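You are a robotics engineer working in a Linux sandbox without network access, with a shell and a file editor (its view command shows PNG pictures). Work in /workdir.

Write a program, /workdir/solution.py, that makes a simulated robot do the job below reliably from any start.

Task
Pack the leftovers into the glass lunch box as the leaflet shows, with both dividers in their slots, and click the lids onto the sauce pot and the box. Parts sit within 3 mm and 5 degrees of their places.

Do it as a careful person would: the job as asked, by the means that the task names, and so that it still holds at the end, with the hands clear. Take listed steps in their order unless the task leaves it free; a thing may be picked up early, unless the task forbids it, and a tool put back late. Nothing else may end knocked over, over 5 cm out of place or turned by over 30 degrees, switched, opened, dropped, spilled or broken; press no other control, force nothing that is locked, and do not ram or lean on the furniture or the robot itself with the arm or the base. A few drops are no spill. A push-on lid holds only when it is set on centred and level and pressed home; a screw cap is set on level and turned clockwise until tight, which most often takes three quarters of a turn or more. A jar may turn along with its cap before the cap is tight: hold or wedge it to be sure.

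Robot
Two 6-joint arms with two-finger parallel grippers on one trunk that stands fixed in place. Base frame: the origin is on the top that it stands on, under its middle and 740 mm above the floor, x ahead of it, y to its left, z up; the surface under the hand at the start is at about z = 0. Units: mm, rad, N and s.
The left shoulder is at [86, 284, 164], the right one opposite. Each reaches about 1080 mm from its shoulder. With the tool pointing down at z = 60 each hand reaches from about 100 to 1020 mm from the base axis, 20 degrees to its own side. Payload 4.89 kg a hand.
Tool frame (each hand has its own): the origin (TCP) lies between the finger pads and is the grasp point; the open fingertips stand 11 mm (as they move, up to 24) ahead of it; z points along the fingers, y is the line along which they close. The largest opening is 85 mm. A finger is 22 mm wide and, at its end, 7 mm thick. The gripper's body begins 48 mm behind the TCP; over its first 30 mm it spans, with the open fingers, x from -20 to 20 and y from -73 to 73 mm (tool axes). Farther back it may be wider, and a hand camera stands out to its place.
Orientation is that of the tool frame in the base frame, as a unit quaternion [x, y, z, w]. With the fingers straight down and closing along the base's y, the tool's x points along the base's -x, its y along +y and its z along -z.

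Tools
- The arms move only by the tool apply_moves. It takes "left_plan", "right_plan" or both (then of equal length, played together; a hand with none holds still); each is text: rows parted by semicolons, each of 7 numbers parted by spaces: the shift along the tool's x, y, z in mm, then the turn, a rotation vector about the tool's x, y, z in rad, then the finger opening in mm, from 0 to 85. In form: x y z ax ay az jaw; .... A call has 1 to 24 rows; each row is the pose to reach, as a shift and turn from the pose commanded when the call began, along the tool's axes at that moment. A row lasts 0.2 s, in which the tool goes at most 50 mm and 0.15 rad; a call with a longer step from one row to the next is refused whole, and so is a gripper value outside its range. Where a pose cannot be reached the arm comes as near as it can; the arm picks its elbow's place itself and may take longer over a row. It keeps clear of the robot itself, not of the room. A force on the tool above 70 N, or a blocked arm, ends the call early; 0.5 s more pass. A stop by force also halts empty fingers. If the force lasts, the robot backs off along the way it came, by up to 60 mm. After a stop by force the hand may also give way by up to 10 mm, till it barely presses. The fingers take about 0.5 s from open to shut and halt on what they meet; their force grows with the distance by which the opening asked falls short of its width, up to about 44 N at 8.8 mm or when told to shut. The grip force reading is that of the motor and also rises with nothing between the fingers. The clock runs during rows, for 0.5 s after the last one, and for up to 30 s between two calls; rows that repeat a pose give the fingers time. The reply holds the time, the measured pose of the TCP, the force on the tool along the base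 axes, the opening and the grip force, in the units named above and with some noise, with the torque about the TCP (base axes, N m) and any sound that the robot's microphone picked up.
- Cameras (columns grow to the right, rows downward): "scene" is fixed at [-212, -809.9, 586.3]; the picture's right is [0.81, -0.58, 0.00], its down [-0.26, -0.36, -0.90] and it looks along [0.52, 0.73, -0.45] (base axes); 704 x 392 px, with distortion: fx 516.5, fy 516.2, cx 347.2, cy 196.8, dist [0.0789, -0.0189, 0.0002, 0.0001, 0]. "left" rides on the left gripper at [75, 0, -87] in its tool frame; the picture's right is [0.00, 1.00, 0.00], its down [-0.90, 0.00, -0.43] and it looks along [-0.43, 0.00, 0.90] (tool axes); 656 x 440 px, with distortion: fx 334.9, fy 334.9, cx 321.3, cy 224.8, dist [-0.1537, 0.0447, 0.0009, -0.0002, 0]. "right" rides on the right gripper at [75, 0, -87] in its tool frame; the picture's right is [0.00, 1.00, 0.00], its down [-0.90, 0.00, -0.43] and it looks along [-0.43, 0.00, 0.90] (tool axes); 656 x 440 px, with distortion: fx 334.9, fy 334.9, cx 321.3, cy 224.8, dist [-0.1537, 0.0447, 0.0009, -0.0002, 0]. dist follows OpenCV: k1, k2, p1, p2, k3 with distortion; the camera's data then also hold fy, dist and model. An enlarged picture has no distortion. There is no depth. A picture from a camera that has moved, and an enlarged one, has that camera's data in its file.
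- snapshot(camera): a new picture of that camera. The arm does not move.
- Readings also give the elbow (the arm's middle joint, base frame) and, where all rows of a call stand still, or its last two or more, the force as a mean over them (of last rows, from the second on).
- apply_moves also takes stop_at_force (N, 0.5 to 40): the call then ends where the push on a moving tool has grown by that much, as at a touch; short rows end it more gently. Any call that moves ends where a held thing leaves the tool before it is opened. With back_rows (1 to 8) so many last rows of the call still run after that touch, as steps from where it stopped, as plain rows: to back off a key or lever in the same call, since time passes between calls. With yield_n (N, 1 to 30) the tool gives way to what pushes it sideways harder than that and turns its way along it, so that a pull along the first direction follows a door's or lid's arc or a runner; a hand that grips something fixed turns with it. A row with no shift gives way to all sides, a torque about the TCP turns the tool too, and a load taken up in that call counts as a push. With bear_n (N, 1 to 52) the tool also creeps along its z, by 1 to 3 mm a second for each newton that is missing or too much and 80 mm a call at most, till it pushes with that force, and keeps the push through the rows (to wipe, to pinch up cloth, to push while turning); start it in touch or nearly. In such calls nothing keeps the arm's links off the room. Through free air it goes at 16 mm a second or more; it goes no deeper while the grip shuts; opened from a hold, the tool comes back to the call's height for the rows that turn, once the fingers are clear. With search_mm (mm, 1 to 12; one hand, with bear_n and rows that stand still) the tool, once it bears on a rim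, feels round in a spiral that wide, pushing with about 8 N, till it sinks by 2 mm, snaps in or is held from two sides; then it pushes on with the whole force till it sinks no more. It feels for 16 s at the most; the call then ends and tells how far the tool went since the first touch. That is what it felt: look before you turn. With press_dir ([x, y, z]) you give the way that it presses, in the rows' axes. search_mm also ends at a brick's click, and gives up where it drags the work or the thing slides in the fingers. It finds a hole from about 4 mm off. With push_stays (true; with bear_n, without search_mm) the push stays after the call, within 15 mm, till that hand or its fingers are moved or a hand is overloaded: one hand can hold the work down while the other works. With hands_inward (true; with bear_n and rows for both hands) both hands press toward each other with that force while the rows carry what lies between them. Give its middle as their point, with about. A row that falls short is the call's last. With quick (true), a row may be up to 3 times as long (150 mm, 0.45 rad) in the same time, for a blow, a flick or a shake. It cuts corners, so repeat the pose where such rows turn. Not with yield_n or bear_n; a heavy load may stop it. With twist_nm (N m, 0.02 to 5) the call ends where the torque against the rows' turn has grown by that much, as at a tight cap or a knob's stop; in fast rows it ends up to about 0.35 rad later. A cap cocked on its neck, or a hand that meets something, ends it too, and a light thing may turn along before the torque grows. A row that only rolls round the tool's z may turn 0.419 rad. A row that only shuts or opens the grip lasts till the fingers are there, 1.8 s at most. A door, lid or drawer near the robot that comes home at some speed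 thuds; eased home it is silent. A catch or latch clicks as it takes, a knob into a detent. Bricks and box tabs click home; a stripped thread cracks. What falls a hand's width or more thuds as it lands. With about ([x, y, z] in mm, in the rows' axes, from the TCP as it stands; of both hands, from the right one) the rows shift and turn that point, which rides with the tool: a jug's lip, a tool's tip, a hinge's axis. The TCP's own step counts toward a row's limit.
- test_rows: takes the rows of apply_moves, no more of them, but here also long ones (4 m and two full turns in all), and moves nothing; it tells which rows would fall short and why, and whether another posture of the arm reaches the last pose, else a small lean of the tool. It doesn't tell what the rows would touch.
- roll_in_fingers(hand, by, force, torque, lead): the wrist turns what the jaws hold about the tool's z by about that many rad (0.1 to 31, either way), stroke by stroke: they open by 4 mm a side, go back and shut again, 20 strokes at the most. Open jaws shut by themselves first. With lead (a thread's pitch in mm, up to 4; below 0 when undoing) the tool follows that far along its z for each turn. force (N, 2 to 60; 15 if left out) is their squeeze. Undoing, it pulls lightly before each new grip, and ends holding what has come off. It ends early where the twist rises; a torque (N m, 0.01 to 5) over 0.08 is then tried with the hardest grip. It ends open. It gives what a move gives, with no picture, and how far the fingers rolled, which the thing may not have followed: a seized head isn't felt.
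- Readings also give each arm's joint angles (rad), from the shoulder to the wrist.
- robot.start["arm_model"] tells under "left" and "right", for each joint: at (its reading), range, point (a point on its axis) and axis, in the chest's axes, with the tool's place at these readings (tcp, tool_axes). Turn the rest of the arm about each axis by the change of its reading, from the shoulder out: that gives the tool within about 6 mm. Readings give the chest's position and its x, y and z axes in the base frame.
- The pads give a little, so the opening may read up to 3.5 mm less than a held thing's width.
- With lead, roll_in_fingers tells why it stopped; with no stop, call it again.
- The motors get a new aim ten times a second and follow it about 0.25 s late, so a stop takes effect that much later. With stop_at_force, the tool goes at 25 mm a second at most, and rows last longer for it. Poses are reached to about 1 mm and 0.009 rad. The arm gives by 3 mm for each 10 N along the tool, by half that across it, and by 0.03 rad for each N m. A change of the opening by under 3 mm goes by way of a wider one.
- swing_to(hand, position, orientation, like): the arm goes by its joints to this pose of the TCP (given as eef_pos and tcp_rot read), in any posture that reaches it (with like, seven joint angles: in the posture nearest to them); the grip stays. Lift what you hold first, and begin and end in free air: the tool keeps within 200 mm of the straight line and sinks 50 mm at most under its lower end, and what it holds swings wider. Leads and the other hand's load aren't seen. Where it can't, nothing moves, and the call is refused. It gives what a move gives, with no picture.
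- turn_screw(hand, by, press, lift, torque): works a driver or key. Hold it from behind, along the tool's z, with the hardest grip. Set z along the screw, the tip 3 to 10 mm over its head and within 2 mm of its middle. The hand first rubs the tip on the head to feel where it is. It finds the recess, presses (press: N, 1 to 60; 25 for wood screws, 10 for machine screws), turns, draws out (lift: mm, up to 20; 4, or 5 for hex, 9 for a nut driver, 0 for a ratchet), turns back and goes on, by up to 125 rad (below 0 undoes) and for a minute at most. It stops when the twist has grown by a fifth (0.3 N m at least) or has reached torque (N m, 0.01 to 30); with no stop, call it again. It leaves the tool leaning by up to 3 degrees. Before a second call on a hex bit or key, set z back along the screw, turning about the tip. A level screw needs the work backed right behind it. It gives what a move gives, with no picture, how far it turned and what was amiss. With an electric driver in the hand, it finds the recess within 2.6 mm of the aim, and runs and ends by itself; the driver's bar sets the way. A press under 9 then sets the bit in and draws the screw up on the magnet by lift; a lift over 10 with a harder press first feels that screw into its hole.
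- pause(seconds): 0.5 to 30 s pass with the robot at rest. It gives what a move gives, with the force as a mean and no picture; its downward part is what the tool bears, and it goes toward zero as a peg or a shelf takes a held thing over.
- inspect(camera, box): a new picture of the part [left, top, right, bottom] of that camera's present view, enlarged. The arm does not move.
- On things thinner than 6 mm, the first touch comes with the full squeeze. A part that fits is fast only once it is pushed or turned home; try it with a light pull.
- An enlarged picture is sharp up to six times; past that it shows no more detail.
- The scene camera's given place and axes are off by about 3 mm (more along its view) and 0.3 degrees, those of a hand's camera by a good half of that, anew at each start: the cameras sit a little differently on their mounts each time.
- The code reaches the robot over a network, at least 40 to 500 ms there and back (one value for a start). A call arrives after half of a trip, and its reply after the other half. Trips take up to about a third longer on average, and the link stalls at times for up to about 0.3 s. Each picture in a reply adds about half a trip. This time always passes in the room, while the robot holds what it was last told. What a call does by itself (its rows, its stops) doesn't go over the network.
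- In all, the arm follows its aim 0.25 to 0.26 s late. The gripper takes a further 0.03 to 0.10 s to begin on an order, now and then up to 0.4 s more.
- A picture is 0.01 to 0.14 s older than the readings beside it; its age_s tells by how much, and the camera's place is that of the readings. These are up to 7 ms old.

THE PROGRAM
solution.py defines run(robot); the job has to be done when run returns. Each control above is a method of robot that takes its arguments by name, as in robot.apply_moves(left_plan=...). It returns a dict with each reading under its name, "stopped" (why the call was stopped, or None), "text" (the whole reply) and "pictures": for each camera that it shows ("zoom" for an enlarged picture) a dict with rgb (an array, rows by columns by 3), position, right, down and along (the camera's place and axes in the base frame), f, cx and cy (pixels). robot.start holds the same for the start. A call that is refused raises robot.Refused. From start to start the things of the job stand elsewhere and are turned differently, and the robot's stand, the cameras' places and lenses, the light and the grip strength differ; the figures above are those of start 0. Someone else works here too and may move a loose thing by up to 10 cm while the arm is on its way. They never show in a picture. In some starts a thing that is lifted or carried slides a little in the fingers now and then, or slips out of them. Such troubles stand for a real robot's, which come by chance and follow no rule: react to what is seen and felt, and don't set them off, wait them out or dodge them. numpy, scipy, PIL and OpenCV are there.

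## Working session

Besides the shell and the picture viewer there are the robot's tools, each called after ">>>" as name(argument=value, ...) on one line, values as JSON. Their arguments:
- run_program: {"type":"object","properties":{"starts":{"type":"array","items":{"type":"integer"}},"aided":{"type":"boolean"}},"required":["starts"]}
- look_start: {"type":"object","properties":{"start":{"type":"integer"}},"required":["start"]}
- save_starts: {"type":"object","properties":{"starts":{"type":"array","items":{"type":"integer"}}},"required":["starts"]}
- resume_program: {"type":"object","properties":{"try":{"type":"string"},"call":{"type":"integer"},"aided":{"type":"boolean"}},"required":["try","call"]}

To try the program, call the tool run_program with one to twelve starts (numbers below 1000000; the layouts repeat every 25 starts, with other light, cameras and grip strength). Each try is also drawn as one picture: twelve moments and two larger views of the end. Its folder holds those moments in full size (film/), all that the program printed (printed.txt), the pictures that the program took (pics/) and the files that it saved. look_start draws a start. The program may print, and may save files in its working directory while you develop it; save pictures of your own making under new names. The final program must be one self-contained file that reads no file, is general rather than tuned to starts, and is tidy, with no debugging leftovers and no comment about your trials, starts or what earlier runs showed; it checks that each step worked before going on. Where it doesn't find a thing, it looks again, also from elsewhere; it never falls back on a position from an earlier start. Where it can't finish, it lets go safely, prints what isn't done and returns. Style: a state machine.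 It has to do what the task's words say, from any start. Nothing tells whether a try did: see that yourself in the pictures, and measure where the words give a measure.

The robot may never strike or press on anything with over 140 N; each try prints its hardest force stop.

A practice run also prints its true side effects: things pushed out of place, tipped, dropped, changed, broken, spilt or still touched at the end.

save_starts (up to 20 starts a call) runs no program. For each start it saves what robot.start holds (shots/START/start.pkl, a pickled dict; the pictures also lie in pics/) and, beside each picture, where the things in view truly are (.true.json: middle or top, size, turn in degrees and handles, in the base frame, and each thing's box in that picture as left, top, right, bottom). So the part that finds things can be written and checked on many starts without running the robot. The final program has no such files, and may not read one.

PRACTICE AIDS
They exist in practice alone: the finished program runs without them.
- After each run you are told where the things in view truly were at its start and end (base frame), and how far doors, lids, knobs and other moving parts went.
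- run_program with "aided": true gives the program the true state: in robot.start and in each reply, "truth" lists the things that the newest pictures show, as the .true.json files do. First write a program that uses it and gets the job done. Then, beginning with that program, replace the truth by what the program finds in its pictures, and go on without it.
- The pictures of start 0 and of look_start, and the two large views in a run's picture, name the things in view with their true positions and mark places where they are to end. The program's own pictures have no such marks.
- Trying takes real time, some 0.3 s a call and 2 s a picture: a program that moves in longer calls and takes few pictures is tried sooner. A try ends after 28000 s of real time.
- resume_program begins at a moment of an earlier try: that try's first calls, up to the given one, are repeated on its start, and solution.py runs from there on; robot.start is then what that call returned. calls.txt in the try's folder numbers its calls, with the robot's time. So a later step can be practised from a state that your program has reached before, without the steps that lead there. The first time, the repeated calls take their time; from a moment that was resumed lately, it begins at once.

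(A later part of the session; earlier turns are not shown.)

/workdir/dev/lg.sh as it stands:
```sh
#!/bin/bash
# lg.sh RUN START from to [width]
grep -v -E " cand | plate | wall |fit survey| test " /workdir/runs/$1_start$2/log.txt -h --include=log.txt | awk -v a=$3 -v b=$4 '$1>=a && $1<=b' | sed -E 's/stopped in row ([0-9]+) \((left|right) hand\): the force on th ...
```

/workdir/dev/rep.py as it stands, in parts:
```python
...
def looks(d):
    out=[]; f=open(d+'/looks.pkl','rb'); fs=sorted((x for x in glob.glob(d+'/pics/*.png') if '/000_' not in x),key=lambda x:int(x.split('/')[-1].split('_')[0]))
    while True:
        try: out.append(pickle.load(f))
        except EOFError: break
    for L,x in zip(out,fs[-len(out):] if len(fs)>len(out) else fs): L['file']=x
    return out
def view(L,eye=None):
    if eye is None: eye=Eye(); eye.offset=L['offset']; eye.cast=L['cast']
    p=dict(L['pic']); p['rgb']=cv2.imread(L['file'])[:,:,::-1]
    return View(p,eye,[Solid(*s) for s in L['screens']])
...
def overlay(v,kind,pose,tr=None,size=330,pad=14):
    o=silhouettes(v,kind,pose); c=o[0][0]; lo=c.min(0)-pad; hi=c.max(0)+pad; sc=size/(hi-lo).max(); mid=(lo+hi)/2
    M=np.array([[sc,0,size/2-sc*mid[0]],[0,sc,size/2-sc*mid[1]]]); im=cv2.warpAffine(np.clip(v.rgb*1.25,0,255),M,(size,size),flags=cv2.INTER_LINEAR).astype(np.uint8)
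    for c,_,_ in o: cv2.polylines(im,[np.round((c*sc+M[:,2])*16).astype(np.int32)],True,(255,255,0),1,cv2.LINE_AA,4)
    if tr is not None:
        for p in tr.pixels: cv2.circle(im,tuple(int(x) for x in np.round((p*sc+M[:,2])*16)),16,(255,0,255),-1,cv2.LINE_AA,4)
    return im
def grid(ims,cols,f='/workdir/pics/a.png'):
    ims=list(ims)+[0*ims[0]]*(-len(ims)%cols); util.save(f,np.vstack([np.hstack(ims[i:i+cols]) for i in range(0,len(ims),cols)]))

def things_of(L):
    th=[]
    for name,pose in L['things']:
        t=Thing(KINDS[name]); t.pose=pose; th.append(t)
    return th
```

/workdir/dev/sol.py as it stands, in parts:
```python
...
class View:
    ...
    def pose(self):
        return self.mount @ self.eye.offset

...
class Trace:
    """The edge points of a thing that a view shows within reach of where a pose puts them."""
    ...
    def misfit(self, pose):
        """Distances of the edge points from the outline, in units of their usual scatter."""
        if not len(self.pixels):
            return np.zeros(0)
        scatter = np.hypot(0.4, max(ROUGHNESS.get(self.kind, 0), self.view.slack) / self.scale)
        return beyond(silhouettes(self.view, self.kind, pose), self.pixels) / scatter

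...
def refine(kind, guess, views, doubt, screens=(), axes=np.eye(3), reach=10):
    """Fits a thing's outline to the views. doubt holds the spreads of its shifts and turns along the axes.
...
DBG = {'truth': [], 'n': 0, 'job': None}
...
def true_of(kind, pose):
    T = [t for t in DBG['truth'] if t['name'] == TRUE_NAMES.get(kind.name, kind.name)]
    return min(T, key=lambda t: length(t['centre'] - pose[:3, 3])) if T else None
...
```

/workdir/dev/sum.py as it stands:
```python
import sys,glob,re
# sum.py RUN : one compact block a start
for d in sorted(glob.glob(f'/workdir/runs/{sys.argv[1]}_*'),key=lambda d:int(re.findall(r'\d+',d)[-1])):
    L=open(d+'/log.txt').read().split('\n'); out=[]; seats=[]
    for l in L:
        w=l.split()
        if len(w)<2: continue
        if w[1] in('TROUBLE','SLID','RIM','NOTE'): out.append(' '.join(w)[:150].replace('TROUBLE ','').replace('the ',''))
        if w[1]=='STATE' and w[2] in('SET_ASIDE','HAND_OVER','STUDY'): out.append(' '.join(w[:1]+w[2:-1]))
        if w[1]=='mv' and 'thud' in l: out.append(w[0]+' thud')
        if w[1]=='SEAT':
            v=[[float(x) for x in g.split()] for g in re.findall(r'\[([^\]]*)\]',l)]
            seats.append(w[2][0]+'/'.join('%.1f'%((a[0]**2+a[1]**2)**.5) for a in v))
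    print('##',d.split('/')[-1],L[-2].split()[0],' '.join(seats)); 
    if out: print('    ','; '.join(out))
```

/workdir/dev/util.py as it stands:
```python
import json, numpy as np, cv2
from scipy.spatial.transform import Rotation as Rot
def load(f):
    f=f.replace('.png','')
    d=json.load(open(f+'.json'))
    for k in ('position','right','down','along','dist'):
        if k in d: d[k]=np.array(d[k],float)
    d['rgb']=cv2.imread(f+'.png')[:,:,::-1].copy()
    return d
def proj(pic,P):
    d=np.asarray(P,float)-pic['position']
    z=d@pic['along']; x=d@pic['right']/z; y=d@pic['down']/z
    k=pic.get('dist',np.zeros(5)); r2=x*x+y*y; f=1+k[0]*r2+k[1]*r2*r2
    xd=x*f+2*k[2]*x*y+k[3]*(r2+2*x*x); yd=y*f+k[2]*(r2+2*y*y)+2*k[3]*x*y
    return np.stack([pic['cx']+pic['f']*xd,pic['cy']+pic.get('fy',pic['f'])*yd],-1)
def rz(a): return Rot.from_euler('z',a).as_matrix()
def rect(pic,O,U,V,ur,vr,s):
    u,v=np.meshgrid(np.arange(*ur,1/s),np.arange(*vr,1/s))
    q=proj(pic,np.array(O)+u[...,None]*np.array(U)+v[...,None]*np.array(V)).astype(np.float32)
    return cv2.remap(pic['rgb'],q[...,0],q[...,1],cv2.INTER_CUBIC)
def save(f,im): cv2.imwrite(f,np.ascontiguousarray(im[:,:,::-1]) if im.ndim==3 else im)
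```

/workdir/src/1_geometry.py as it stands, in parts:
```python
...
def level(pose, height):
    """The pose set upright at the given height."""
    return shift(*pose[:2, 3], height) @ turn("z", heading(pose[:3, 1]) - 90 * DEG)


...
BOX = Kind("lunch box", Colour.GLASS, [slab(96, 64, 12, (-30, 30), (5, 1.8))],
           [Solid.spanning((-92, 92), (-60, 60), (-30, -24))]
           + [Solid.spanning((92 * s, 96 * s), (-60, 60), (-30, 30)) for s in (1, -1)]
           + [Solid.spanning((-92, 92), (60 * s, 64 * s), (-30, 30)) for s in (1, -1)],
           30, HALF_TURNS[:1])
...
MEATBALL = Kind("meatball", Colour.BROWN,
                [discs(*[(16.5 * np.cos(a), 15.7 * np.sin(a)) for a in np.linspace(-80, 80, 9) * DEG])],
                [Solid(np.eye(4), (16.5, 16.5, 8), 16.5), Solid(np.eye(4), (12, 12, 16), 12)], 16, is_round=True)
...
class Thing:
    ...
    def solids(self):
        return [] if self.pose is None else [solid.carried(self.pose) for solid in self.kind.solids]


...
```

>>> run_program(starts=[0,1,2,4,5,6,7,8,9,10,11,13], aided=true)

```text
start 0: the program ran to its end; ended at 597 s after 444 calls; force stops 0; side effects: none; picture: runs/016_start0/film.png
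truly, at the start (base frame, mm): glass lunch box middle [368.0, -19.0, 30.0], turned 43.0 degrees; divider middle [297.0, 145.0, 31.0], turned -71.0 degrees; meatball middle [125.0, 235.0, 16.0], turned -66.0 degrees; meatball middle [460.0, 130.0, 16.0], turned -84.0 degrees; meatball middle [497.0, 366.0, 21.0], turned 16.0 degrees; cornbread middle [233.0, 447.0, 17.0], turned -37.0 degrees; sauce pot lid middle [436.0, -231.0, 6.0], turned 102.0 degrees; lunch box lid middle [444.0, -378.0, 21.0], turned 161.0 degrees; supper plate middle [421.0, 370.0, 10.0], turned -82.0 degrees; leaflet middle [614.0, 9.0, 133.0], turned -93.0 degrees; drying block middle [289.0, 167.0, 12.0], turned -71.0 degrees
truly, at the end (base frame, mm): glass lunch box middle [367.0, -18.0, 30.0], turned 42.0 degrees; divider middle [345.0, -39.0, 31.0], turned -138.0 degrees; divider middle [391.0, 3.0, 31.0], turned 42.0 degrees; meatball middle [441.0, -4.0, 22.0], turned 132.0 degrees; meatball middle [414.0, 24.0, 22.0], turned -151.0 degrees; meatball middle [387.0, 54.0, 22.0], turned 61.0 degrees; cornbread middle [367.0, -18.0, 23.0], turned -138.0 degrees; sauce pot middle [321.0, -59.0, 24.0], turned 99.0 degrees; sauce pot lid middle [435.0, -229.0, 6.0], turned 102.0 degrees; lunch box lid middle [444.0, -378.0, 21.0], turned 161.0 degrees; supper plate middle [421.0, 370.0, 10.0], turned -82.0 degrees; drying block middle [289.0, 167.0, 12.0], turned -71.0 degrees
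Not done: pot lid, box lid. Last trouble: the pot lid is not seen in the fingers.
setbacks 9

start 1: the program ran to its end; ended at 558 s after 335 calls; force stops 0; side effects: none; picture: runs/016_start1/film.png
truly, at the start (base frame, mm): glass lunch box middle [384.0, 38.0, 30.0], turned 13.0 degrees; divider middle [233.0, 230.0, 31.0], turned -89.0 degrees; divider middle [234.0, 182.0, 31.0], turned -89.0 degrees; meatball middle [509.0, 404.0, 21.0], turned -94.0 degrees; meatball middle [499.0, 537.0, 16.0], turned -8.0 degrees; meatball middle [441.0, 453.0, 21.0], turned -13.0 degrees; cornbread middle [166.0, 61.0, 17.0], turned 170.0 degrees; sauce pot middle [216.0, -104.0, 18.0], turned 115.0 degrees; sauce pot lid middle [329.0, -101.0, 6.0], turned -177.0 degrees; lunch box lid middle [265.0, -301.0, 21.0], turned -49.0 degrees; leaflet middle [620.0, -10.0, 133.0], turned -90.0 degrees; supper plate middle [445.0, 385.0, 10.0], turned -93.0 degrees
truly, at the end (base frame, mm): glass lunch box middle [384.0, 38.0, 30.0], turned 13.0 degrees; divider middle [354.0, 31.0, 31.0], turned 13.0 degrees; divider middle [414.0, 45.0, 31.0], turned -167.0 degrees; meatball middle [445.0, 48.0, 22.0], turned -141.0 degrees; meatball middle [436.0, 91.0, 22.0], turned -69.0 degrees; meatball middle [453.0, 14.0, 22.0], turned -96.0 degrees; cornbread middle [383.0, 38.0, 23.0], turned -167.0 degrees; sauce pot middle [323.0, 24.0, 24.0], turned 31.0 degrees; sauce pot lid middle [329.0, -101.0, 6.0], turned -177.0 degrees; lunch box lid middle [265.0, -301.0, 21.0], turned -49.0 degrees; supper plate middle [445.0, 385.0, 10.0], turned -93.0 degrees; drying block middle [234.0, 205.0, 12.0], turned -89.0 degrees
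Not done: pot lid, box lid. Last trouble: the pot lid is not seen in the fingers.
Not done well: a meatball sits 3.9 mm from its place.
setbacks 9

start 2: the program ran to its end; ended at 618 s after 378 calls; force stops 0; side effects: none; picture: runs/016_start2/film.png
truly, at the start (base frame, mm): glass lunch box middle [363.0, -159.0, 30.0], turned -88.0 degrees; divider middle [287.0, 113.0, 31.0], turned -118.0 degrees; divider middle [265.0, 71.0, 31.0], turned -118.0 degrees; meatball middle [434.0, 183.0, 16.0], turned 118.0 degrees; meatball middle [293.0, 373.0, 21.0], turned 169.0 degrees; meatball middle [424.0, 517.0, 16.0], turned 23.0 degrees; cornbread middle [505.0, 297.0, 17.0], turned -19.0 degrees; sauce pot middle [205.0, -91.0, 18.0], turned -43.0 degrees; sauce pot lid middle [423.0, 63.0, 6.0], turned 124.0 degrees; lunch box lid middle [255.0, -437.0, 21.0], turned 43.0 degrees; leaflet middle [618.0, -5.0, 133.0], turned -89.0 degrees; supper plate middle [360.0, 342.0, 10.0], turned -90.0 degrees; drying block middle [276.0, 92.0, 12.0], turned -118.0 degrees
truly, at the end (base frame, mm): glass lunch box middle [364.0, -158.0, 30.0], turned -87.0 degrees; sauce pot middle [367.0, -219.0, 24.0], turned -66.0 degrees; sauce pot lid middle [367.0, -219.0, 41.0], turned 132.0 degrees; lunch box lid middle [364.0, -158.0, 70.0], turned 93.0 degrees; supper plate middle [360.0, 342.0, 10.0], turned -90.0 degrees; drying block middle [276.0, 92.0, 12.0], turned -118.0 degrees; leaflet middle [618.0, -5.0, 133.0], turned -89.0 degrees
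Not done well: a meatball sits 4.1 mm from its place.
setbacks 1

start 4: the program ran to its end; ended at 519 s after 322 calls; force stops 0; side effects: none; picture: runs/016_start4/film.png
truly, at the start (base frame, mm): glass lunch box middle [290.0, -130.0, 30.0], turned 170.0 degrees; divider middle [251.0, 124.0, 31.0], turned -85.0 degrees; divider middle [255.0, 76.0, 31.0], turned -85.0 degrees; meatball middle [328.0, 228.0, 21.0], turned 86.0 degrees; meatball middle [414.0, 149.0, 16.0], turned -165.0 degrees; meatball middle [449.0, 304.0, 16.0], turned 111.0 degrees; cornbread middle [66.0, 103.0, 17.0], turned -95.0 degrees; sauce pot middle [114.0, -102.0, 18.0], turned -96.0 degrees; sauce pot lid middle [399.0, 21.0, 6.0], turned -46.0 degrees; lunch box lid middle [343.0, -386.0, 21.0], turned -12.0 degrees; leaflet middle [576.0, -10.0, 133.0], turned -90.0 degrees; supper plate middle [310.0, 292.0, 10.0], turned -90.0 degrees
truly, at the end (base frame, mm): glass lunch box middle [288.0, -131.0, 30.0], turned 170.0 degrees; divider middle [257.0, -126.0, 31.0], turned 170.0 degrees; divider middle [318.0, -137.0, 31.0], turned 170.0 degrees; meatball middle [219.0, -159.0, 22.0], turned -36.0 degrees; meatball middle [226.0, -121.0, 22.0], turned 130.0 degrees; meatball middle [232.0, -82.0, 22.0], turned 129.0 degrees; cornbread middle [288.0, -132.0, 23.0], turned 170.0 degrees; sauce pot middle [351.0, -143.0, 24.0], turned -156.0 degrees; sauce pot lid middle [351.0, -143.0, 41.0], turned -79.0 degrees; lunch box lid middle [288.0, -131.0, 70.0], turned -10.0 degrees; supper plate middle [310.0, 292.0, 10.0], turned -90.0 degrees; drying block middle [253.0, 99.0, 12.0], turned -85.0 degrees; leaflet middle [576.0, -10.0,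 133.0], turned -90.0 degrees
setbacks 0

start 5: the program ran to its end; ended at 513 s after 325 calls; force stops 0; side effects: none; picture: runs/016_start5/film.png
truly, at the start (base frame, mm): glass lunch box middle [369.0, 42.0, 30.0], turned 9.0 degrees; divider middle [186.0, 252.0, 31.0], turned -55.0 degrees; divider middle [213.0, 212.0, 31.0], turned -55.0 degrees; meatball middle [522.0, 438.0, 16.0], turned 33.0 degrees; meatball middle [473.0, 562.0, 16.0], turned 85.0 degrees; meatball middle [364.0, 437.0, 21.0], turned 97.0 degrees; cornbread middle [329.0, 230.0, 17.0], turned 52.0 degrees; sauce pot middle [400.0, -101.0, 18.0], turned -32.0 degrees; sauce pot lid middle [181.0, 69.0, 6.0], turned 19.0 degrees; lunch box lid middle [200.0, -177.0, 21.0], turned 19.0 degrees; supper plate middle [359.0, 435.0, 10.0], turned -90.0 degrees; leaflet middle [607.0, 171.0, 133.0], turned -89.0 degrees; drying block middle [199.0, 232.0, 12.0], turned -55.0 degrees
truly, at the end (base frame, mm): glass lunch box middle [369.0, 41.0, 30.0], turned 9.0 degrees; divider middle [339.0, 38.0, 31.0], turned 9.0 degrees; divider middle [400.0, 47.0, 31.0], turned 9.0 degrees; meatball middle [436.0, 11.0, 22.0], turned -131.0 degrees; meatball middle [426.0, 89.0, 22.0], turned 45.0 degrees; meatball middle [431.0, 51.0, 22.0], turned 23.0 degrees; cornbread middle [369.0, 42.0, 23.0], turned 9.0 degrees; sauce pot middle [307.0, 31.0, 24.0], turned -91.0 degrees; sauce pot lid middle [307.0, 31.0, 41.0], turned -40.0 degrees; lunch box lid middle [369.0, 41.0, 70.0], turned 9.0 degrees; supper plate middle [359.0, 435.0, 10.0], turned -90.0 degrees; leaflet middle [607.0, 171.0, 133.0], turned -89.0 degrees; drying block middle [200.0, 231.0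, 12.0], turned -55.0 degrees
setbacks 0

start 6: the program ran to its end; ended at 1976 s after 1522 calls; force stops 0; side effects: none; picture: runs/016_start6/film.png
truly, at the start (base frame, mm): glass lunch box middle [220.0, -40.0, 30.0], turned 167.0 degrees; divider middle [224.0, 149.0, 31.0], turned -72.0 degrees; divider middle [239.0, 104.0, 31.0], turned -72.0 degrees; meatball middle [411.0, 139.0, 16.0], turned 165.0 degrees; meatball middle [601.0, 382.0, 16.0], turned -75.0 degrees; cornbread middle [84.0, 160.0, 17.0], turned -95.0 degrees; sauce pot middle [392.0, -59.0, 18.0], turned 173.0 degrees; sauce pot lid middle [402.0, 24.0, 6.0], turned -3.0 degrees; lunch box lid middle [287.0, -300.0, 21.0], turned -30.0 degrees; leaflet middle [619.0, -78.0, 133.0], turned -88.0 degrees; supper plate middle [360.0, 342.0, 10.0], turned -90.0 degrees; drying block middle [231.0, 127.0, 12.0], turned -72.0 degrees
truly, at the end (base frame, mm): glass lunch box middle [218.0, -39.0, 30.0], turned 167.0 degrees; divider middle [247.0, -47.0, 31.0], turned -13.0 degrees; divider middle [187.0, -33.0, 31.0], turned -13.0 degrees; meatball middle [146.0, -62.0, 22.0], turned 168.0 degrees; meatball middle [158.0, -27.0, 22.0], turned -156.0 degrees; meatball middle [167.0, 14.0, 22.0], turned -112.0 degrees; cornbread middle [179.0, 260.0, 17.0], turned -135.0 degrees; sauce pot middle [392.0, -59.0, 18.0], turned 173.0 degrees; sauce pot lid middle [402.0, 24.0, 6.0], turned -3.0 degrees; lunch box lid middle [287.0, -300.0, 21.0], turned -30.0 degrees; supper plate middle [360.0, 342.0, 10.0], turned -90.0 degrees; drying block middle [232.0, 125.0, 12.0], turned -71.0 degrees
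Not done: cornbread, sauce pot, pot lid, box lid. Last trouble: the meatball is not where it was.
setbacks 1

start 7: the program ran to its end; ended at 2468 s after 1512 calls; force stops 0; side effects: none; picture: runs/016_start7/film.png
truly, at the start (base frame, mm): glass lunch box middle [205.0, 15.0, 30.0], turned -177.0 degrees; divider middle [218.0, 188.0, 31.0], turned -88.0 degrees; divider middle [220.0, 140.0, 31.0], turned -88.0 degrees; meatball middle [386.0, 22.0, 16.0], turned -44.0 degrees; meatball middle [471.0, 241.0, 16.0], turned -100.0 degrees; meatball middle [363.0, 403.0, 21.0], turned -144.0 degrees; cornbread middle [173.0, 313.0, 17.0], turned -166.0 degrees; sauce pot middle [220.0, -133.0, 18.0], turned 29.0 degrees; sauce pot lid middle [367.0, -206.0, 6.0], turned -64.0 degrees; lunch box lid middle [345.0, -400.0, 21.0], turned 159.0 degrees; leaflet middle [627.0, -2.0, 133.0], turned -92.0 degrees; supper plate middle [418.0, 376.0, 10.0], turned -87.0 degrees; drying block middle [219.0, 164.0, 12.0], turned -88.0 degrees
truly, at the end (base frame, mm): glass lunch box middle [205.0, 15.0, 30.0], turned -176.0 degrees; divider middle [236.0, 17.0, 31.0], turned -176.0 degrees; divider middle [173.0, 12.0, 31.0], turned -176.0 degrees; meatball middle [145.0, -30.0, 22.0], turned -170.0 degrees; meatball middle [140.0, 49.0, 22.0], turned 160.0 degrees; meatball middle [143.0, 10.0, 22.0], turned 107.0 degrees; cornbread middle [220.0, 300.0, 17.0], turned -135.0 degrees; sauce pot middle [220.0, -133.0, 18.0], turned 29.0 degrees; sauce pot lid middle [367.0, -206.0, 6.0], turned -64.0 degrees; lunch box lid middle [345.0, -400.0, 21.0], turned 159.0 degrees; supper plate middle [418.0, 376.0, 10.0], turned -87.0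 degrees; drying block middle [219.0, 164.0, 12.0], turned -88.0 degrees
Not done: cornbread, sauce pot, pot lid, box lid.
setbacks 0

start 8: the program ran to its end; ended at 502 s after 329 calls; force stops 0; side effects: none; picture: runs/016_start8/film.png
truly, at the start (base frame, mm): glass lunch box middle [267.0, -10.0, 30.0], turned 179.0 degrees; divider middle [291.0, 253.0, 31.0], turned -74.0 degrees; divider middle [304.0, 207.0, 31.0], turned -74.0 degrees; meatball middle [355.0, 102.0, 16.0], turned -164.0 degrees; meatball middle [293.0, 445.0, 16.0], turned 97.0 degrees; meatball middle [195.0, 233.0, 16.0], turned -14.0 degrees; cornbread middle [510.0, 427.0, 22.0], turned -126.0 degrees; sauce pot middle [456.0, -249.0, 18.0], turned 5.0 degrees; sauce pot lid middle [442.0, 170.0, 6.0], turned -134.0 degrees; lunch box lid middle [245.0, -330.0, 21.0], turned -32.0 degrees; leaflet middle [623.0, 33.0, 133.0], turned -92.0 degrees; supper plate middle [496.0, 400.0, 10.0], turned -73.0 degrees; drying block middle [298.0, 230.0, 12.0], turned -74.0 degrees
truly, at the end (base frame, mm): glass lunch box middle [267.0, -10.0, 30.0], turned 179.0 degrees; divider middle [236.0, -11.0, 31.0], turned 179.0 degrees; divider middle [299.0, -11.0, 31.0], turned 179.0 degrees; meatball middle [207.0, -12.0, 22.0], turned -164.0 degrees; meatball middle [204.0, -49.0, 22.0], turned 82.0 degrees; meatball middle [205.0, 28.0, 22.0], turned 31.0 degrees; cornbread middle [267.0, -11.0, 23.0], turned 180.0 degrees; sauce pot middle [329.0, -12.0, 24.0], turned 113.0 degrees; sauce pot lid middle [442.0, 170.0, 6.0], turned -134.0 degrees; lunch box lid middle [245.0, -330.0, 21.0], turned -32.0 degrees; supper plate middle [496.0, 400.0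, 10.0], turned -73.0 degrees; drying block middle [298.0, 230.0, 12.0], turned -74.0 degrees
Not done: pot lid, box lid. Last trouble: the pot lid is not seen in the fingers.
Not done well: a meatball sits 3.2 mm from its place.
setbacks 9

start 9: the program ran to its end; ended at 653 s after 364 calls; force stops 0; side effects: none; picture: runs/016_start9/film.png
truly, at the start (base frame, mm): glass lunch box middle [402.0, -85.0, 30.0], turned -12.0 degrees; divider middle [415.0, 168.0, 31.0], turned -109.0 degrees; divider middle [400.0, 122.0, 31.0], turned -109.0 degrees; meatball middle [463.0, 247.0, 16.0], turned 12.0 degrees; meatball middle [561.0, 426.0, 16.0], turned -34.0 degrees; cornbread middle [103.0, 226.0, 17.0], turned -102.0 degrees; sauce pot middle [212.0, 29.0, 18.0], turned -164.0 degrees; sauce pot lid middle [485.0, -399.0, 6.0], turned -26.0 degrees; lunch box lid middle [281.0, -335.0, 21.0], turned -101.0 degrees; leaflet middle [633.0, -32.0, 133.0], turned -91.0 degrees; supper plate middle [360.0, 342.0, 10.0], turned -90.0 degrees; drying block middle [407.0, 145.0, 12.0], turned -109.0 degrees
truly, at the end (base frame, mm): glass lunch box middle [401.0, -87.0, 30.0], turned -12.0 degrees; divider middle [431.0, -93.0, 31.0], turned 169.0 degrees; divider middle [370.0, -80.0, 31.0], turned 168.0 degrees; meatball middle [332.0, -113.0, 22.0], turned 49.0 degrees; meatball middle [341.0, -74.0, 22.0], turned -32.0 degrees; meatball middle [349.0, -36.0, 22.0], turned -152.0 degrees; cornbread middle [400.0, -87.0, 23.0], turned -12.0 degrees; sauce pot middle [462.0, -100.0, 24.0], turned -141.0 degrees; sauce pot lid middle [486.0, -400.0, 6.0], turned -26.0 degrees; lunch box lid middle [281.0, -335.0, 21.0],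 turned -101.0 degrees; supper plate middle [360.0, 342.0, 10.0], turned -90.0 degrees; drying block middle [407.0, 143.0, 12.0], turned -109.0 degrees
Not done: pot lid, box lid. Last trouble: the pot lid is not seen in the fingers.
setbacks 9

start 10: the program ran to its end; ended at 761 s after 429 calls; force stops 0; side effects: none; picture: runs/016_start10/film.png
truly, at the start (base frame, mm): glass lunch box middle [205.0, -11.0, 30.0], turned -55.0 degrees; divider middle [228.0, 197.0, 31.0], turned -76.0 degrees; divider middle [240.0, 151.0, 31.0], turned -76.0 degrees; meatball middle [469.0, 316.0, 16.0], turned -79.0 degrees; meatball middle [427.0, 150.0, 16.0], turned -16.0 degrees; cornbread middle [393.0, -21.0, 17.0], turned 26.0 degrees; sauce pot lid middle [441.0, -151.0, 6.0], turned -179.0 degrees; lunch box lid middle [390.0, -298.0, 21.0], turned -163.0 degrees; leaflet middle [632.0, -9.0, 133.0], turned -89.0 degrees; supper plate middle [360.0, 392.0, 10.0], turned -90.0 degrees; drying block middle [234.0, 174.0, 12.0], turned -76.0 degrees
truly, at the end (base frame, mm): glass lunch box middle [204.0, -10.0, 30.0], turned -56.0 degrees; divider middle [221.0, -35.0, 31.0], turned -56.0 degrees; divider middle [187.0, 16.0, 31.0], turned -56.0 degrees; meatball middle [201.0, 63.0, 22.0], turned -97.0 degrees; meatball middle [169.0, 42.0, 22.0], turned 118.0 degrees; cornbread middle [203.0, -10.0, 23.0], turned -55.0 degrees; sauce pot middle [240.0, -62.0, 24.0], turned 13.0 degrees; sauce pot lid middle [240.0, -62.0, 41.0], turned -111.0 degrees; lunch box lid middle [204.0, -10.0, 70.0], turned -56.0 degrees; supper plate middle [360.0, 392.0, 10.0], turned -90.0 degrees; drying block middle [234.0, 173.0, 12.0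], turned -75.0 degrees
setbacks 3

start 11: the program ran to its end; ended at 512 s after 319 calls; force stops 0; side effects: none; picture: runs/016_start11/film.png
truly, at the start (base frame, mm): glass lunch box middle [377.0, -1.0, 30.0], turned 91.0 degrees; divider middle [219.0, 291.0, 31.0], turned -76.0 degrees; divider middle [231.0, 244.0, 31.0], turned -76.0 degrees; meatball middle [251.0, 604.0, 16.0], turned 71.0 degrees; meatball middle [292.0, 135.0, 16.0], turned -115.0 degrees; meatball middle [394.0, 545.0, 16.0], turned 24.0 degrees; cornbread middle [543.0, 340.0, 17.0], turned -133.0 degrees; sauce pot middle [143.0, 22.0, 18.0], turned 5.0 degrees; sauce pot lid middle [240.0, -37.0, 6.0], turned 81.0 degrees; lunch box lid middle [324.0, -300.0, 21.0], turned 160.0 degrees; leaflet middle [567.0, 61.0, 133.0], turned -88.0 degrees; supper plate middle [310.0, 442.0, 10.0], turned -90.0 degrees; drying block middle [225.0, 268.0, 12.0], turned -76.0 degrees
truly, at the end (base frame, mm): glass lunch box middle [378.0, 0.0, 30.0], turned 91.0 degrees; divider middle [377.0, 31.0, 31.0], turned -88.0 degrees; divider middle [380.0, -32.0, 31.0], turned -89.0 degrees; meatball middle [416.0, 64.0, 22.0], turned -60.0 degrees; meatball middle [377.0, 62.0, 22.0], turned -93.0 degrees; meatball middle [339.0, 60.0, 22.0], turned -86.0 degrees; cornbread middle [377.0, 0.0, 23.0], turned -88.0 degrees; sauce pot middle [380.0, -64.0, 24.0], turned -40.0 degrees; sauce pot lid middle [380.0, -64.0, 41.0], turned 65.0 degrees; lunch box lid middle [378.0, 0.0, 70.0], turned -89.0 degrees; supper plate middle [310.0, 442.0, 10.0], turned -90.0 degrees; drying block middle [225.0, 268.0, 12.0], turned -76.0 degrees; leaflet middle [567.0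, 61.0, 133.0], turned -88.0 degrees
setbacks 1

start 13: the program ran to its end; ended at 502 s after 325 calls; force stops 0; side effects: none; picture: runs/016_start13/film.png
truly, at the start (base frame, mm): glass lunch box middle [290.0, 3.0, 30.0], turned -162.0 degrees; divider middle [356.0, 185.0, 31.0], turned -76.0 degrees; divider middle [368.0, 138.0, 31.0], turned -76.0 degrees; meatball middle [467.0, 112.0, 16.0], turned 104.0 degrees; cornbread middle [554.0, 308.0, 17.0], turned -1.0 degrees; sauce pot middle [478.0, -103.0, 18.0], turned -87.0 degrees; sauce pot lid middle [421.0, -191.0, 6.0], turned 87.0 degrees; lunch box lid middle [444.0, -337.0, 21.0], turned 176.0 degrees; leaflet middle [624.0, -15.0, 133.0], turned -90.0 degrees; supper plate middle [360.0, 342.0, 10.0], turned -90.0 degrees; drying block middle [362.0, 161.0, 12.0], turned -76.0 degrees
truly, at the end (base frame, mm): glass lunch box middle [290.0, 2.0, 30.0], turned -160.0 degrees; divider middle [261.0, -10.0, 31.0], turned 20.0 degrees; divider middle [320.0, 13.0, 31.0], turned -160.0 degrees; meatball middle [335.0, 60.0, 22.0], turned 84.0 degrees; meatball middle [363.0, -15.0, 22.0], turned -22.0 degrees; meatball middle [347.0, 23.0, 22.0], turned 76.0 degrees; cornbread middle [290.0, 2.0, 23.0], turned 20.0 degrees; sauce pot middle [231.0, -20.0, 24.0], turned -58.0 degrees; sauce pot lid middle [231.0, -20.0, 41.0], turned -153.0 degrees; lunch box lid middle [290.0, 2.0, 70.0], turned -160.0 degrees; supper plate middle [360.0, 342.0, 10.0], turned -90.0 degrees; drying block middle [362.0, 161.0, 12.0], turned -75.0 degrees
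setbacks 0
```

```bash
cd /workdir; python3 - <<'EOF'
s=open('dev/sum.py').read()
s=s.replace("    if out: print('    ','; '.join(out))","""    o=[]
    for x in out:
        if o and o[-1][0].split()[1:]==x.split()[1:]: o[-1][1]+=1
        else: o.append([x,1])
    if o: print('    ','; '.join(x+(f' x{n}' if n>1 else '') for x,n in o))""")
open('dev/sum.py','w').write(s)
EOF
python3 dev/sum.py 016
```

```text
## 016_start0 444 d2.1/1.1 d0.8/0.7 m11.2/11.5 m1.2/1.3 m13.1/13.8 m2.2/0.6 m0.9/0.5 c0.1/0.0 s1.6/0.9
     60 RIM 0; 65 RIM 1.3; 189 SET_ASIDE meatball; 190 stopped in row 6 (left hand): held thing left tool; commanded pose is now measured one; 318 SET_ASIDE cornbread; 371 SLID [-0.164 -0.216 -3.708 -0. 0.003 -0. ]; 396 pot lid is not seen in fingers x8
## 016_start1 335 d0.8/0.2 d0.6/1.2 m12.4/12.5 m1.7/1.4 m10.6/10.5 m0.4/0.7 m3.8/4.1 m3.9/4.1 c0.7/1.0 s0.2/0.1
     193 fingers met something beside meatball; 287 pot lid is not seen in fingers x8
## 016_start2 378 d0.7/1.0 d0.4/0.9 m13.5/13.6 m2.1/2.3 m12.8/12.3 m3.8/3.1 m2.3/2.5 m3.4/2.7 m1.0/0.8 c0.8/1.0 s0.6/0.7 p1.1/0.4 m3.5/3.3 m2.6/3.0 m1.2/0.8 c1.6/1.0 p0.9/0.4 m4.1/3.3 b0.0/0.0
     91 meatball is not where it was; 364 SLID [ 0.229 0.112 1.195 0.001 0.122 -0.008]
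## 016_start4 322 d0.8/0.7 d1.2/0.6 d0.4/0.6 m12.9/12.1 m0.3/0.2 m12.9/12.8 m0.7/0.3 m0.6/0.5 c0.1/0.0 s0.4/0.9 p2.0/1.8 m0.7/0.2 m1.1/1.2 m0.6/0.5 c0.2/0.0 p2.2/1.8 b0.0/0.0
     86 RIM 0
## 016_start5 325 d0.3/0.4 d0.4/0.9 d0.4/0.9 m12.3/12.0 m0.2/0.3 m11.4/11.4 m1.9/2.5 m0.5/0.8 c0.1/1.0 s1.2/1.4 p1.4/1.3 m0.6/1.6 m2.2/2.9 m0.4/0.8 c0.1/1.0 p1.8/1.3 b0.0/0.0
## 016_start6 1522 d0.5/0.2 d0.6/1.6 m14.5/14.9 m1.5/1.5 m12.5/12.6 m0.9/2.3 m2.5/2.2
     139 meatball is not where it was; 251 SET_ASIDE cornbread x38
## 016_start7 1512 d0.6/1.0 d0.7/1.2 m13.8/14.8 m2.1/1.3 m12.7/12.3 m0.6/1.4 m0.7/0.8
     225 SET_ASIDE cornbread x39
## 016_start8 329 d1.4/1.1 d1.2/1.1 m11.7/11.4 m1.6/1.6 m11.8/12.6 m1.3/1.6 m3.3/3.9 c0.4/1.0 s0.9/1.0
     275 pot lid is not seen in fingers x9
## 016_start9 364 d0.6/0.6 d0.1/0.6 m14.7/16.0 m0.5/1.1 m15.8/15.8 m1.5/3.0 m1.7/1.1 c0.5/1.0 s0.4/0.1
     131 meatball is not where it was; 240 SET_ASIDE cornbread; 316 pot lid is not seen in fingers x8
## 016_start10 429 d0.4/0.6 d0.9/0.4 m13.3/13.3 m0.6/0.4 m10.7/10.7 m0.4/0.4 m1.1/0.2 c1.2/1.0 s1.0/1.3 p1.2/2.1 m0.3/0.4 m0.1/0.4 m1.2/0.2 c1.6/1.0 p1.3/2.1 b0.0/0.0
     52 stopped in row 1 (left hand): held thing left tool; commanded pose is now measured one; 92 RIM 0 x2; 132 RIM 1.3; 195 meatball is not where it was; 386 stopped in row 10 (right hand): held thing left tool; commanded pose is now measured one; 418 SLID [ 1.268 0.12 6.487 -0.002 -0.009 -0.001]
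## 016_start11 319 d0.5/0.5 d0.4/1.1 m12.0/12.6 m1.0/1.9 m10.0/9.4 m1.2/0.6 m0.4/0.5 c1.1/1.0 s0.6/0.5 p1.7/1.5 m1.0/1.3 m1.3/0.7 m0.3/0.5 c1.3/1.0 p1.6/1.5 b0.0/0.0
     187 left arm has no clear way
## 016_start13 325 d1.2/0.8 d1.1/0.6 m13.2/13.0 m1.1/1.9 m12.2/12.1 m1.5/1.8 m2.1/2.8 c0.3/0.0 s0.4/0.4 p0.7/0.4 m1.2/0.7 m1.6/2.4 m2.1/2.8 c0.3/0.0 p1.1/0.4 b0.0/0.0
```

```bash
cd /workdir; grep -h "fit held pot lid" runs/016_start*/log.txt | awk '{print}' | cut -c1-110 | awk 'NR%4==1' ; cat > dev/v2.py <<'EOF'
from rep import *
ims=[]
for st in (0,1,8,4):
    Ls=looks(f'runs/016_start{st}')
    for i,(A,B) in enumerate(zip(Ls,Ls[1:])):
        if 'zoom' not in B['file']: continue
        th=things_of(A); part=th[11]
        if part.pose[2,3]<60: continue
        sol=[s for t in th if t is not part for s in t.solids()]
        for L in (A,B):
            v=view(L); tr=Trace(v,part.kind,part.pose,2.5,sol); print(st,len(tr.pixels),tr.expected,np.count_nonzero(np.abs(tr.misfit(part.pose))<2.5)); ims.append(overlay(v,part.kind,part.pose,tr,280,25))
        break
grid(ims,4)
EOF
python3 dev/v2.py
```

```text
396 fit held pot lid [322.6 -56.6 77.8] tilt 0.1 q 0.51 ERR [-0.4 0.4 -1.2] truetilt 0
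420 fit held pot lid [322.8 -57.7 76.5] tilt 0.2 q 0.51 ERR [-0.2 0.3 -1.5] truetilt 0
287 fit held pot lid [324.2 22.9 75.6] tilt 0.4 q 0.49 ERR [ 0.2 -0.1 -0.4] truetilt 0
311 fit held pot lid [324.2 21.7 76.1] tilt 0.3 q 0.48 ERR [ 0.2 -0.3 -0.9] truetilt 0
354 fit held pot lid [245.5 -60.9 76.7] tilt 0.4 q 0.77 ERR [ 0.5 -0.9 -0.3] truetilt 0
276 fit held pot lid [ 346.6 -143.9 77.3] tilt 0.2 q 0.93 ERR [-1.4 0.1 0.3] truetilt 0
287 fit held pot lid [329.3 -14. 77.4] tilt 0.3 q 0.57 ERR [ 0.3 0. -0.6] truetilt 0
311 fit held pot lid [328.3 -12.9 77.5] tilt 0.5 q 0.55 ERR [ 0.3 0.1 -1.5] truetilt 0
322 fit held pot lid [ 461.3 -101. 77.5] tilt 0.2 q 0.56 ERR [ 0.3 -1. -0.5] truetilt 0
346 fit held pot lid [ 461.5 -101.1 77. ] tilt 0.3 q 0.54 ERR [ 0.5 -1.1 -1. ] truetilt 0
0 35 111 30
0 54 58 42
1 40 103 15
1 43 44 28
8 37 102 17
8 57 58 19
4 114 117 105
4 67 67 36
```

View /workdir/pics/a.png

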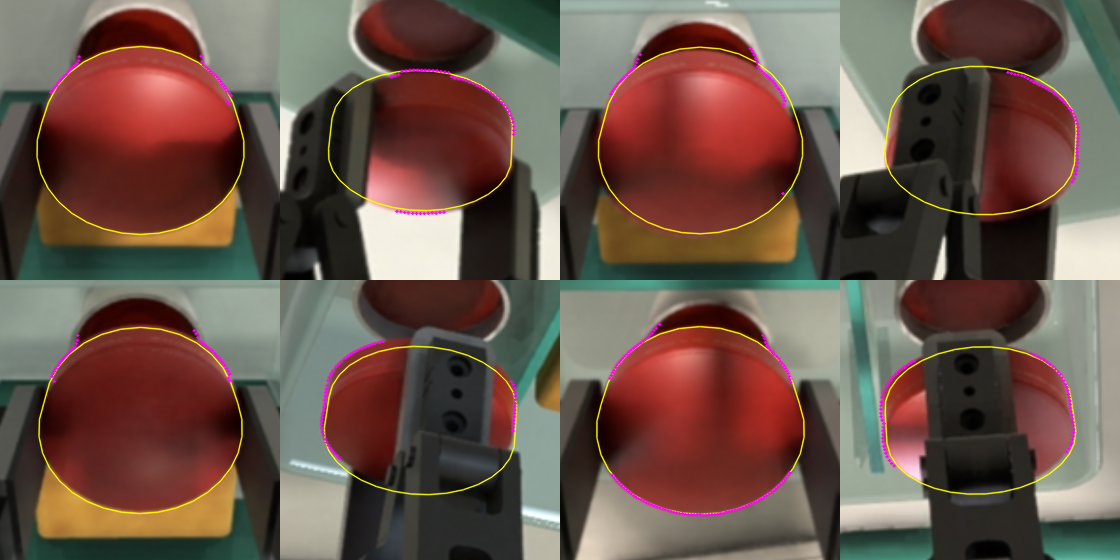

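```bash
cd /workdir; bash dev/lg.sh 016 7 212 300 110 | grep -v " mv " | head -20; bash dev/lg.sh 016 6 240 330 110 | grep -E "grasp|landing"; bash dev/lg.sh 016 1 170 196 140; bash dev/lg.sh 016 8 170 222 140 | grep -E "grasp|landing|touch|SEAT|fit"
```

```text
215 grasp left cost 260/65 open 56 tilt 30
217 fit track cornbread [172.8 312.9 17. ] tilt 0.0 q 1.0 ERR [-0.2 -0.1 0. ] y0.0 tt 0
219 fit track cornbread [172.6 312.9 17. ] tilt 0.0 q 1.0 ERR [-0.4 -0.1 0. ] y-0.1 tt 0
225 STATE CARRY cornbread 423.7
225 STATE SET_ASIDE cornbread 423.7
230 STATE PICK cornbread 437.0
245 grasp left cost 223/42 open 56 tilt 15
248 fit track cornbread [199.9 299.7 17. ] tilt 0.0 q 1.0 ERR [-0.1 -1.3 0. ] y0.7 tt 0
250 fit track cornbread [200.2 299.8 17. ] tilt 0.0 q 1.0 ERR [ 0.2 -1.2 0. ] y0.5 tt 0
258 STATE CARRY cornbread 473.0
258 STATE SET_ASIDE cornbread 473.0
263 STATE PICK cornbread 485.0
279 grasp left cost 216/42 open 56 tilt 15
282 fit track cornbread [220.2 300.2 17. ] tilt 0.0 q 1.0 ERR [ 0.2 -0.8 0. ] y0.3 tt 0
284 fit track cornbread [220.6 300.1 17. ] tilt 0.0 q 1.0 ERR [ 0.6 -0.9 0. ] y0.1 tt 0
290 STATE CARRY cornbread 524.1
290 STATE SET_ASIDE cornbread 524.1
295 STATE PICK cornbread 536.5
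272 grasp left cost 235/65 open 56 tilt 30
302 grasp left cost 235/65 open 56 tilt 30
170 mv l 324.1 2 [508.0 402.2 39.5] F [-0.3 -0.3 -0.4] g 49.5 0.1
171 mv l 325.2 2 [507.6 403.6 38.4] F [-0.7 0.8 0.0] g 49.5 0.1
172 mv l 326.4 2 [508.3 402.5 38.2] F [0.2 0.0 -0.6] g 49.5 0.0
173 mv l 327.9 3 [508.3 402.6 39.4] F [0.6 0.6 -0.4] g 32.6 12.7
174 mv l 329.6 5 [507.6 402.7 64.0] F [0.4 -0.1 0.0] g 32.6 12.4
175 mv l 331.1 4 [507.5 403.2 106.6] F [0.1 0.2 -0.8] g 32.6 12.6
175 STATE CARRY meatball 331.1
176 mv l 334.8 13 [446.3 50.7 104.4] F [-0.6 0.4 0.1] g 32.6 12.2
177 fit track lunch box [384. 37.6 30. ] tilt 0.0 q 0.99 ERR [ 0. -0.4 0. ] y0.2 tt 0
177 landing [0. 0. 3.] 134 0 38.1
178 mv l 336.7 2 [444.6 51.7 98.8] F [-0.4 0.5 0.1] g 32.6 11.6
178 STATE SET_IN meatball 336.7
179 mv l 339.6 11 [445.3 52.1 47.2] F [-0.3 -0.6 -0.2] g 32.6 12.0 saf=4
180 mv l 340.9 2 [444.4 51.7 46.1] F [-0.3 0.5 0.3] g 32.6 12.3
181 mv l 342.0 2 [445.1 52.2 46.2] F [0.2 -0.3 0.2] g 32.6 11.9
182 mv l 343.1 2 [445.1 52.2 46.1] F [0.0 -0.7 0.1] g 32.6 12.0
183 mv l 344.4 3 [444.8 50.5 44.6] F [0.3 1.0 -0.6] g 32.6 12.8 saf=3
183 touch at [-0.1 -1.3 1.2]
184 mv l 345.8 3 [444.8 50.5 44.5] F [0.0 1.0 -0.5] g 36.1 0.1
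185 mv l 347.9 7 [444.4 51.3 94.5] F [0.1 -0.2 1.1] g 36.1 0.1
185 STATE CHECK meatball 347.9
186 mv l 350.4 9 [443.2 14.5 140.3] F [0.4 0.4 0.7] g 85.1 0.1
187 fit track lunch box [384.1 37.7 30. ] tilt 0.0 q 1.0 ERR [ 0.1 -0.3 0. ] y0.0 tt 0
187 fit track meatball [445. 47.9 22. ] tilt 0.0 q 1.0 ERR [ 0. -0.1 0. ] tt 0
187 SEAT meatball seen [0.8 3.7 0. ] TRUE [0.8 4. 0. ] yaw 26.0 tilt 0
187 STATE ADJUST meatball 350.4
188 mv l 357.2 4 [445.6 49.1 99.7] F [-1.0 0.1 -0.8] g 36.5 0.2
189 mv l 358.6 3 [445.6 49.0 99.7] F [-0.1 0.2 -0.7] g 36.5 0.1
190 mv l 359.7 2 [445.2 47.5 99.7] F [0.7 -0.1 -0.7] g 36.5 0.1
191 mv l 360.8 2 [445.2 47.5 98.5] F [-1.0 0.5 -0.5] g 36.5 0.1
192 mv l 361.9 2 [445.2 47.7 99.9] F [0.0 0.0 0.2] g 36.5 0.0
193 mv l 364.4 12 [444.8 48.0 67.0] F [1.7 -0.2 -0.6] g 36.0 0.1 saf=4 TOUCH 9
193 TROUBLE the fingers met something beside the meatball
193 STATE RECOVER meatball 364.4
194 mv l 366.5 7 [443.6 48.5 131.1] F [0.8 -0.9 0.1] g 36.6 0.1
194 STATE SURVEY meatball 366.5
195 mv l 370.6 17 [339.9 301.4 426.7] F [-0.2 0.0 0.8] g 84.8 0.0
176 fit track lunch box [267.5 -11.2 30. ] tilt 0.0 q 0.99 ERR [ 0.5 -1.2 0. ] y0.2 tt 0
176 fit track meatball [204.3 27.8 22. ] tilt 0.0 q 1.0 ERR [-0.7 -0.2 0. ] tt 0
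176 SEAT meatball seen [-1.2 -0.4 0. ] TRUE [-0.2 -1.6 0. ] yaw 32.0 tilt 0
177 grasp left cost 62/0 open 49 tilt 0
179 fit track meatball [355. 100.9 16. ] tilt 0.0 q 1.0 ERR [-0. -1.1 0. ] tt 0
181 fit track meatball [355.2 101. 16. ] tilt 0.0 q 1.0 ERR [ 0.2 -1. 0. ] tt 0
191 fit track lunch box [267.7 -11.1 30. ] tilt 0.0 q 0.99 ERR [ 0.7 -1.1 0. ] y0.2 tt 0
191 landing [0. 0. 3.] 50 0 41.1
200 touch at [ 0.8 -0.5 -0.2]
204 fit track lunch box [267.4 -10.9 30. ] tilt 0.0 q 1.0 ERR [ 0.4 -0.9 0. ] y0.3 tt 0
204 fit track meatball [207.1 -12.5 22. ] tilt 0.0 q 0.99 ERR [ 0.1 -0.5 0. ] tt 0
204 SEAT meatball seen [ 2.3 -2.3 -0. ] TRUE [ 2.5 -3. 0. ] yaw 17.0 tilt 0
205 grasp left cost 19/0 open 85 tilt 0
207 fit track cornbread [509.9 426.1 22. ] tilt 0.0 q 1.0 ERR [-0.1 -0.9 0. ] y0.3 tt 0
209 fit track cornbread [509.8 426.2 22. ] tilt 0.0 q 1.0 ERR [-0.2 -0.8 0. ] y0.2 tt 0
218 fit track lunch box [267. -11.1 30. ] tilt 0.0 q 0.99 ERR [ 0. -1.1 0. ] y0.3 tt 0
219 fit held cornbread [269. -10.4 89.7] tilt 0.4 q 0.95 ERR [-0. -0.4 -0.3] y-0.5 tt 0
219 fit prior cornbread [268.6 -9.8 89.6] tilt 0.4 q 0.95 ERR [-0.4 0.2 -0.4] y-0.5 tt 0
219 landing [0. 0. 0.] 0 0 0.3
```

```bash
cd /workdir; cat > dev/v3.py <<'EOF'
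from rep import *
ims=[]
for d in sorted(glob.glob('runs/016_start*')):
    Ls=looks(d); rows=[]
    for i,A in enumerate(Ls[:-1]):
        th=things_of(A)
        for k in (6,7,8):
            part=th[k]
            if part.pose is None or part.pose[2,3]<70: continue
            sol=[s for t in th if t is not part for s in t.solids()]; v=view(A); R=A['tool'][:3,:3]
            DBG['truth']=A['truth']; t=true_of(MEATBALL,part.pose); b=true_of(BOX,th[3].pose)
            if not t: continue
            bias=th[3].pose[:3,3]-b['centre']
            pose,q=refine(MEATBALL,part.pose,[v],(3,1,3,0,0,0),sol,R,6)
            N=Ls[i+1]; DBG['truth']=N['truth']; t2=true_of(MEATBALL,level(part.pose,22))
            print(d[-7:],k-5,'gap',A['gap'],'true-prior',((t['centre']+bias-part.pose[:3,3])@R).round(1),'tilt',t['tilt'],'fit-prior',((pose-part.pose)[:3,3]@R).round(1),q and round(q,2),'landed-held',((np.array(t2['centre'])-t['centre'])@R)[:2].round(1)) if k==8 or d[-1] in '19' else 0
            if k==8: ims.append(overlay(v,MEATBALL,part.pose,None,180,25))
grid(ims,6)
EOF
python3 dev/v3.py | sed 's/  */ /g'
```

```text
_start0 3 gap 33.4 true-prior [ 0.1 -0. -0.4] tilt 1 fit-prior [ 0.2 0.1 -0.3] 0.99 landed-held [-0.7 -0.5]
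_start1 1 gap 33.6 true-prior [-2.4 0.4 1.1] tilt 11 fit-prior [ 0.4 -0.2 -0.3] 0.92 landed-held [19.1 -9.6]
_start1 2 gap 32.8 true-prior [-1.3 -0.3 0.4] tilt 9 fit-prior [ 0.5 -0.1 0.5] 0.94 landed-held [3.7 6.6]
_start1 3 gap 32.6 true-prior [-1.3 -0.9 -1. ] tilt 4 fit-prior [-0.9 0.1 -0.4] 0.93 landed-held [ 0.2 -2.7]
start10 3 gap 33.5 true-prior [-0.3 0.2 -0.4] tilt 143 fit-prior [ 2.1 -0.5 -2.6] 0.95 landed-held [-1.1 1.1]
start11 1 gap 32.7 true-prior [ 0.7 -0.4 -0.3] tilt 7 fit-prior [-0.5 0.7 0.6] 0.94 landed-held [-0.2 9.7]
start11 2 gap 33.6 true-prior [ 0. 0. -0.3] tilt 13 fit-prior [-0.9 0.6 1.1] 0.92 landed-held [ 0.2 -4.4]
start11 3 gap 33.5 true-prior [-0.7 -0.1 -0.5] tilt 0 fit-prior [ 0.4 -0. -0.2] 1.0 landed-held [1.9 0.7]
start13 3 gap 33.3 true-prior [-0.4 -0.4 -0.6] tilt 3 fit-prior [ 1.4 0.3 -1.3] 0.96 landed-held [-0.8 -2.7]
_start2 3 gap 32.0 true-prior [ 0.4 -0.9 -0.8] tilt 5 fit-prior [-0.2 -0.7 0.2] 0.96 landed-held [1.3 0.1]
_start4 3 gap 33.5 true-prior [-0.4 -0.9 -0.2] tilt 2 fit-prior [ 0.7 0.5 -0.5] 0.99 landed-held [-1.7 1.8]
_start5 3 gap 32.9 true-prior [ 0.6 -0. -0.4] tilt 2 fit-prior [-0.2 -0.1 0.6] 1.0 landed-held [0.7 3.1]
_start6 3 gap 33.4 true-prior [-0.8 -0.6 -0.3] tilt 4 fit-prior [ 0.4 -0.1 -0.6] 0.99 landed-held [-0. -1.]
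_start7 3 gap 33.5 true-prior [-0.6 0.6 -0.6] tilt 1 fit-prior [ 1. 0.1 -0.7] 0.94 landed-held [ 0.6 -0.2]
_start8 3 gap 33.2 true-prior [ 1. -0.6 -0.3] tilt 3 fit-prior [ 0.2 -0.3 0. ] 0.99 landed-held [-0.2 -1.8]
_start9 1 gap 33.7 true-prior [-0.3 -0.5 0.4] tilt 12 fit-prior [ 1.5 0.4 -2.5] 0.99 landed-held [14.8 -8.4]
_start9 2 gap 33.9 true-prior [-1.5 1.2 0.1] tilt 29 fit-prior [ 1.5 0. -3.6] 0.98 landed-held [ 14.5 -12.8]
_start9 3 gap 33.6 true-prior [-0.4 0.4 -0.4] tilt 3 fit-prior [-1.9 1. 2.3] 0.98 landed-held [-2. 1.2]
```

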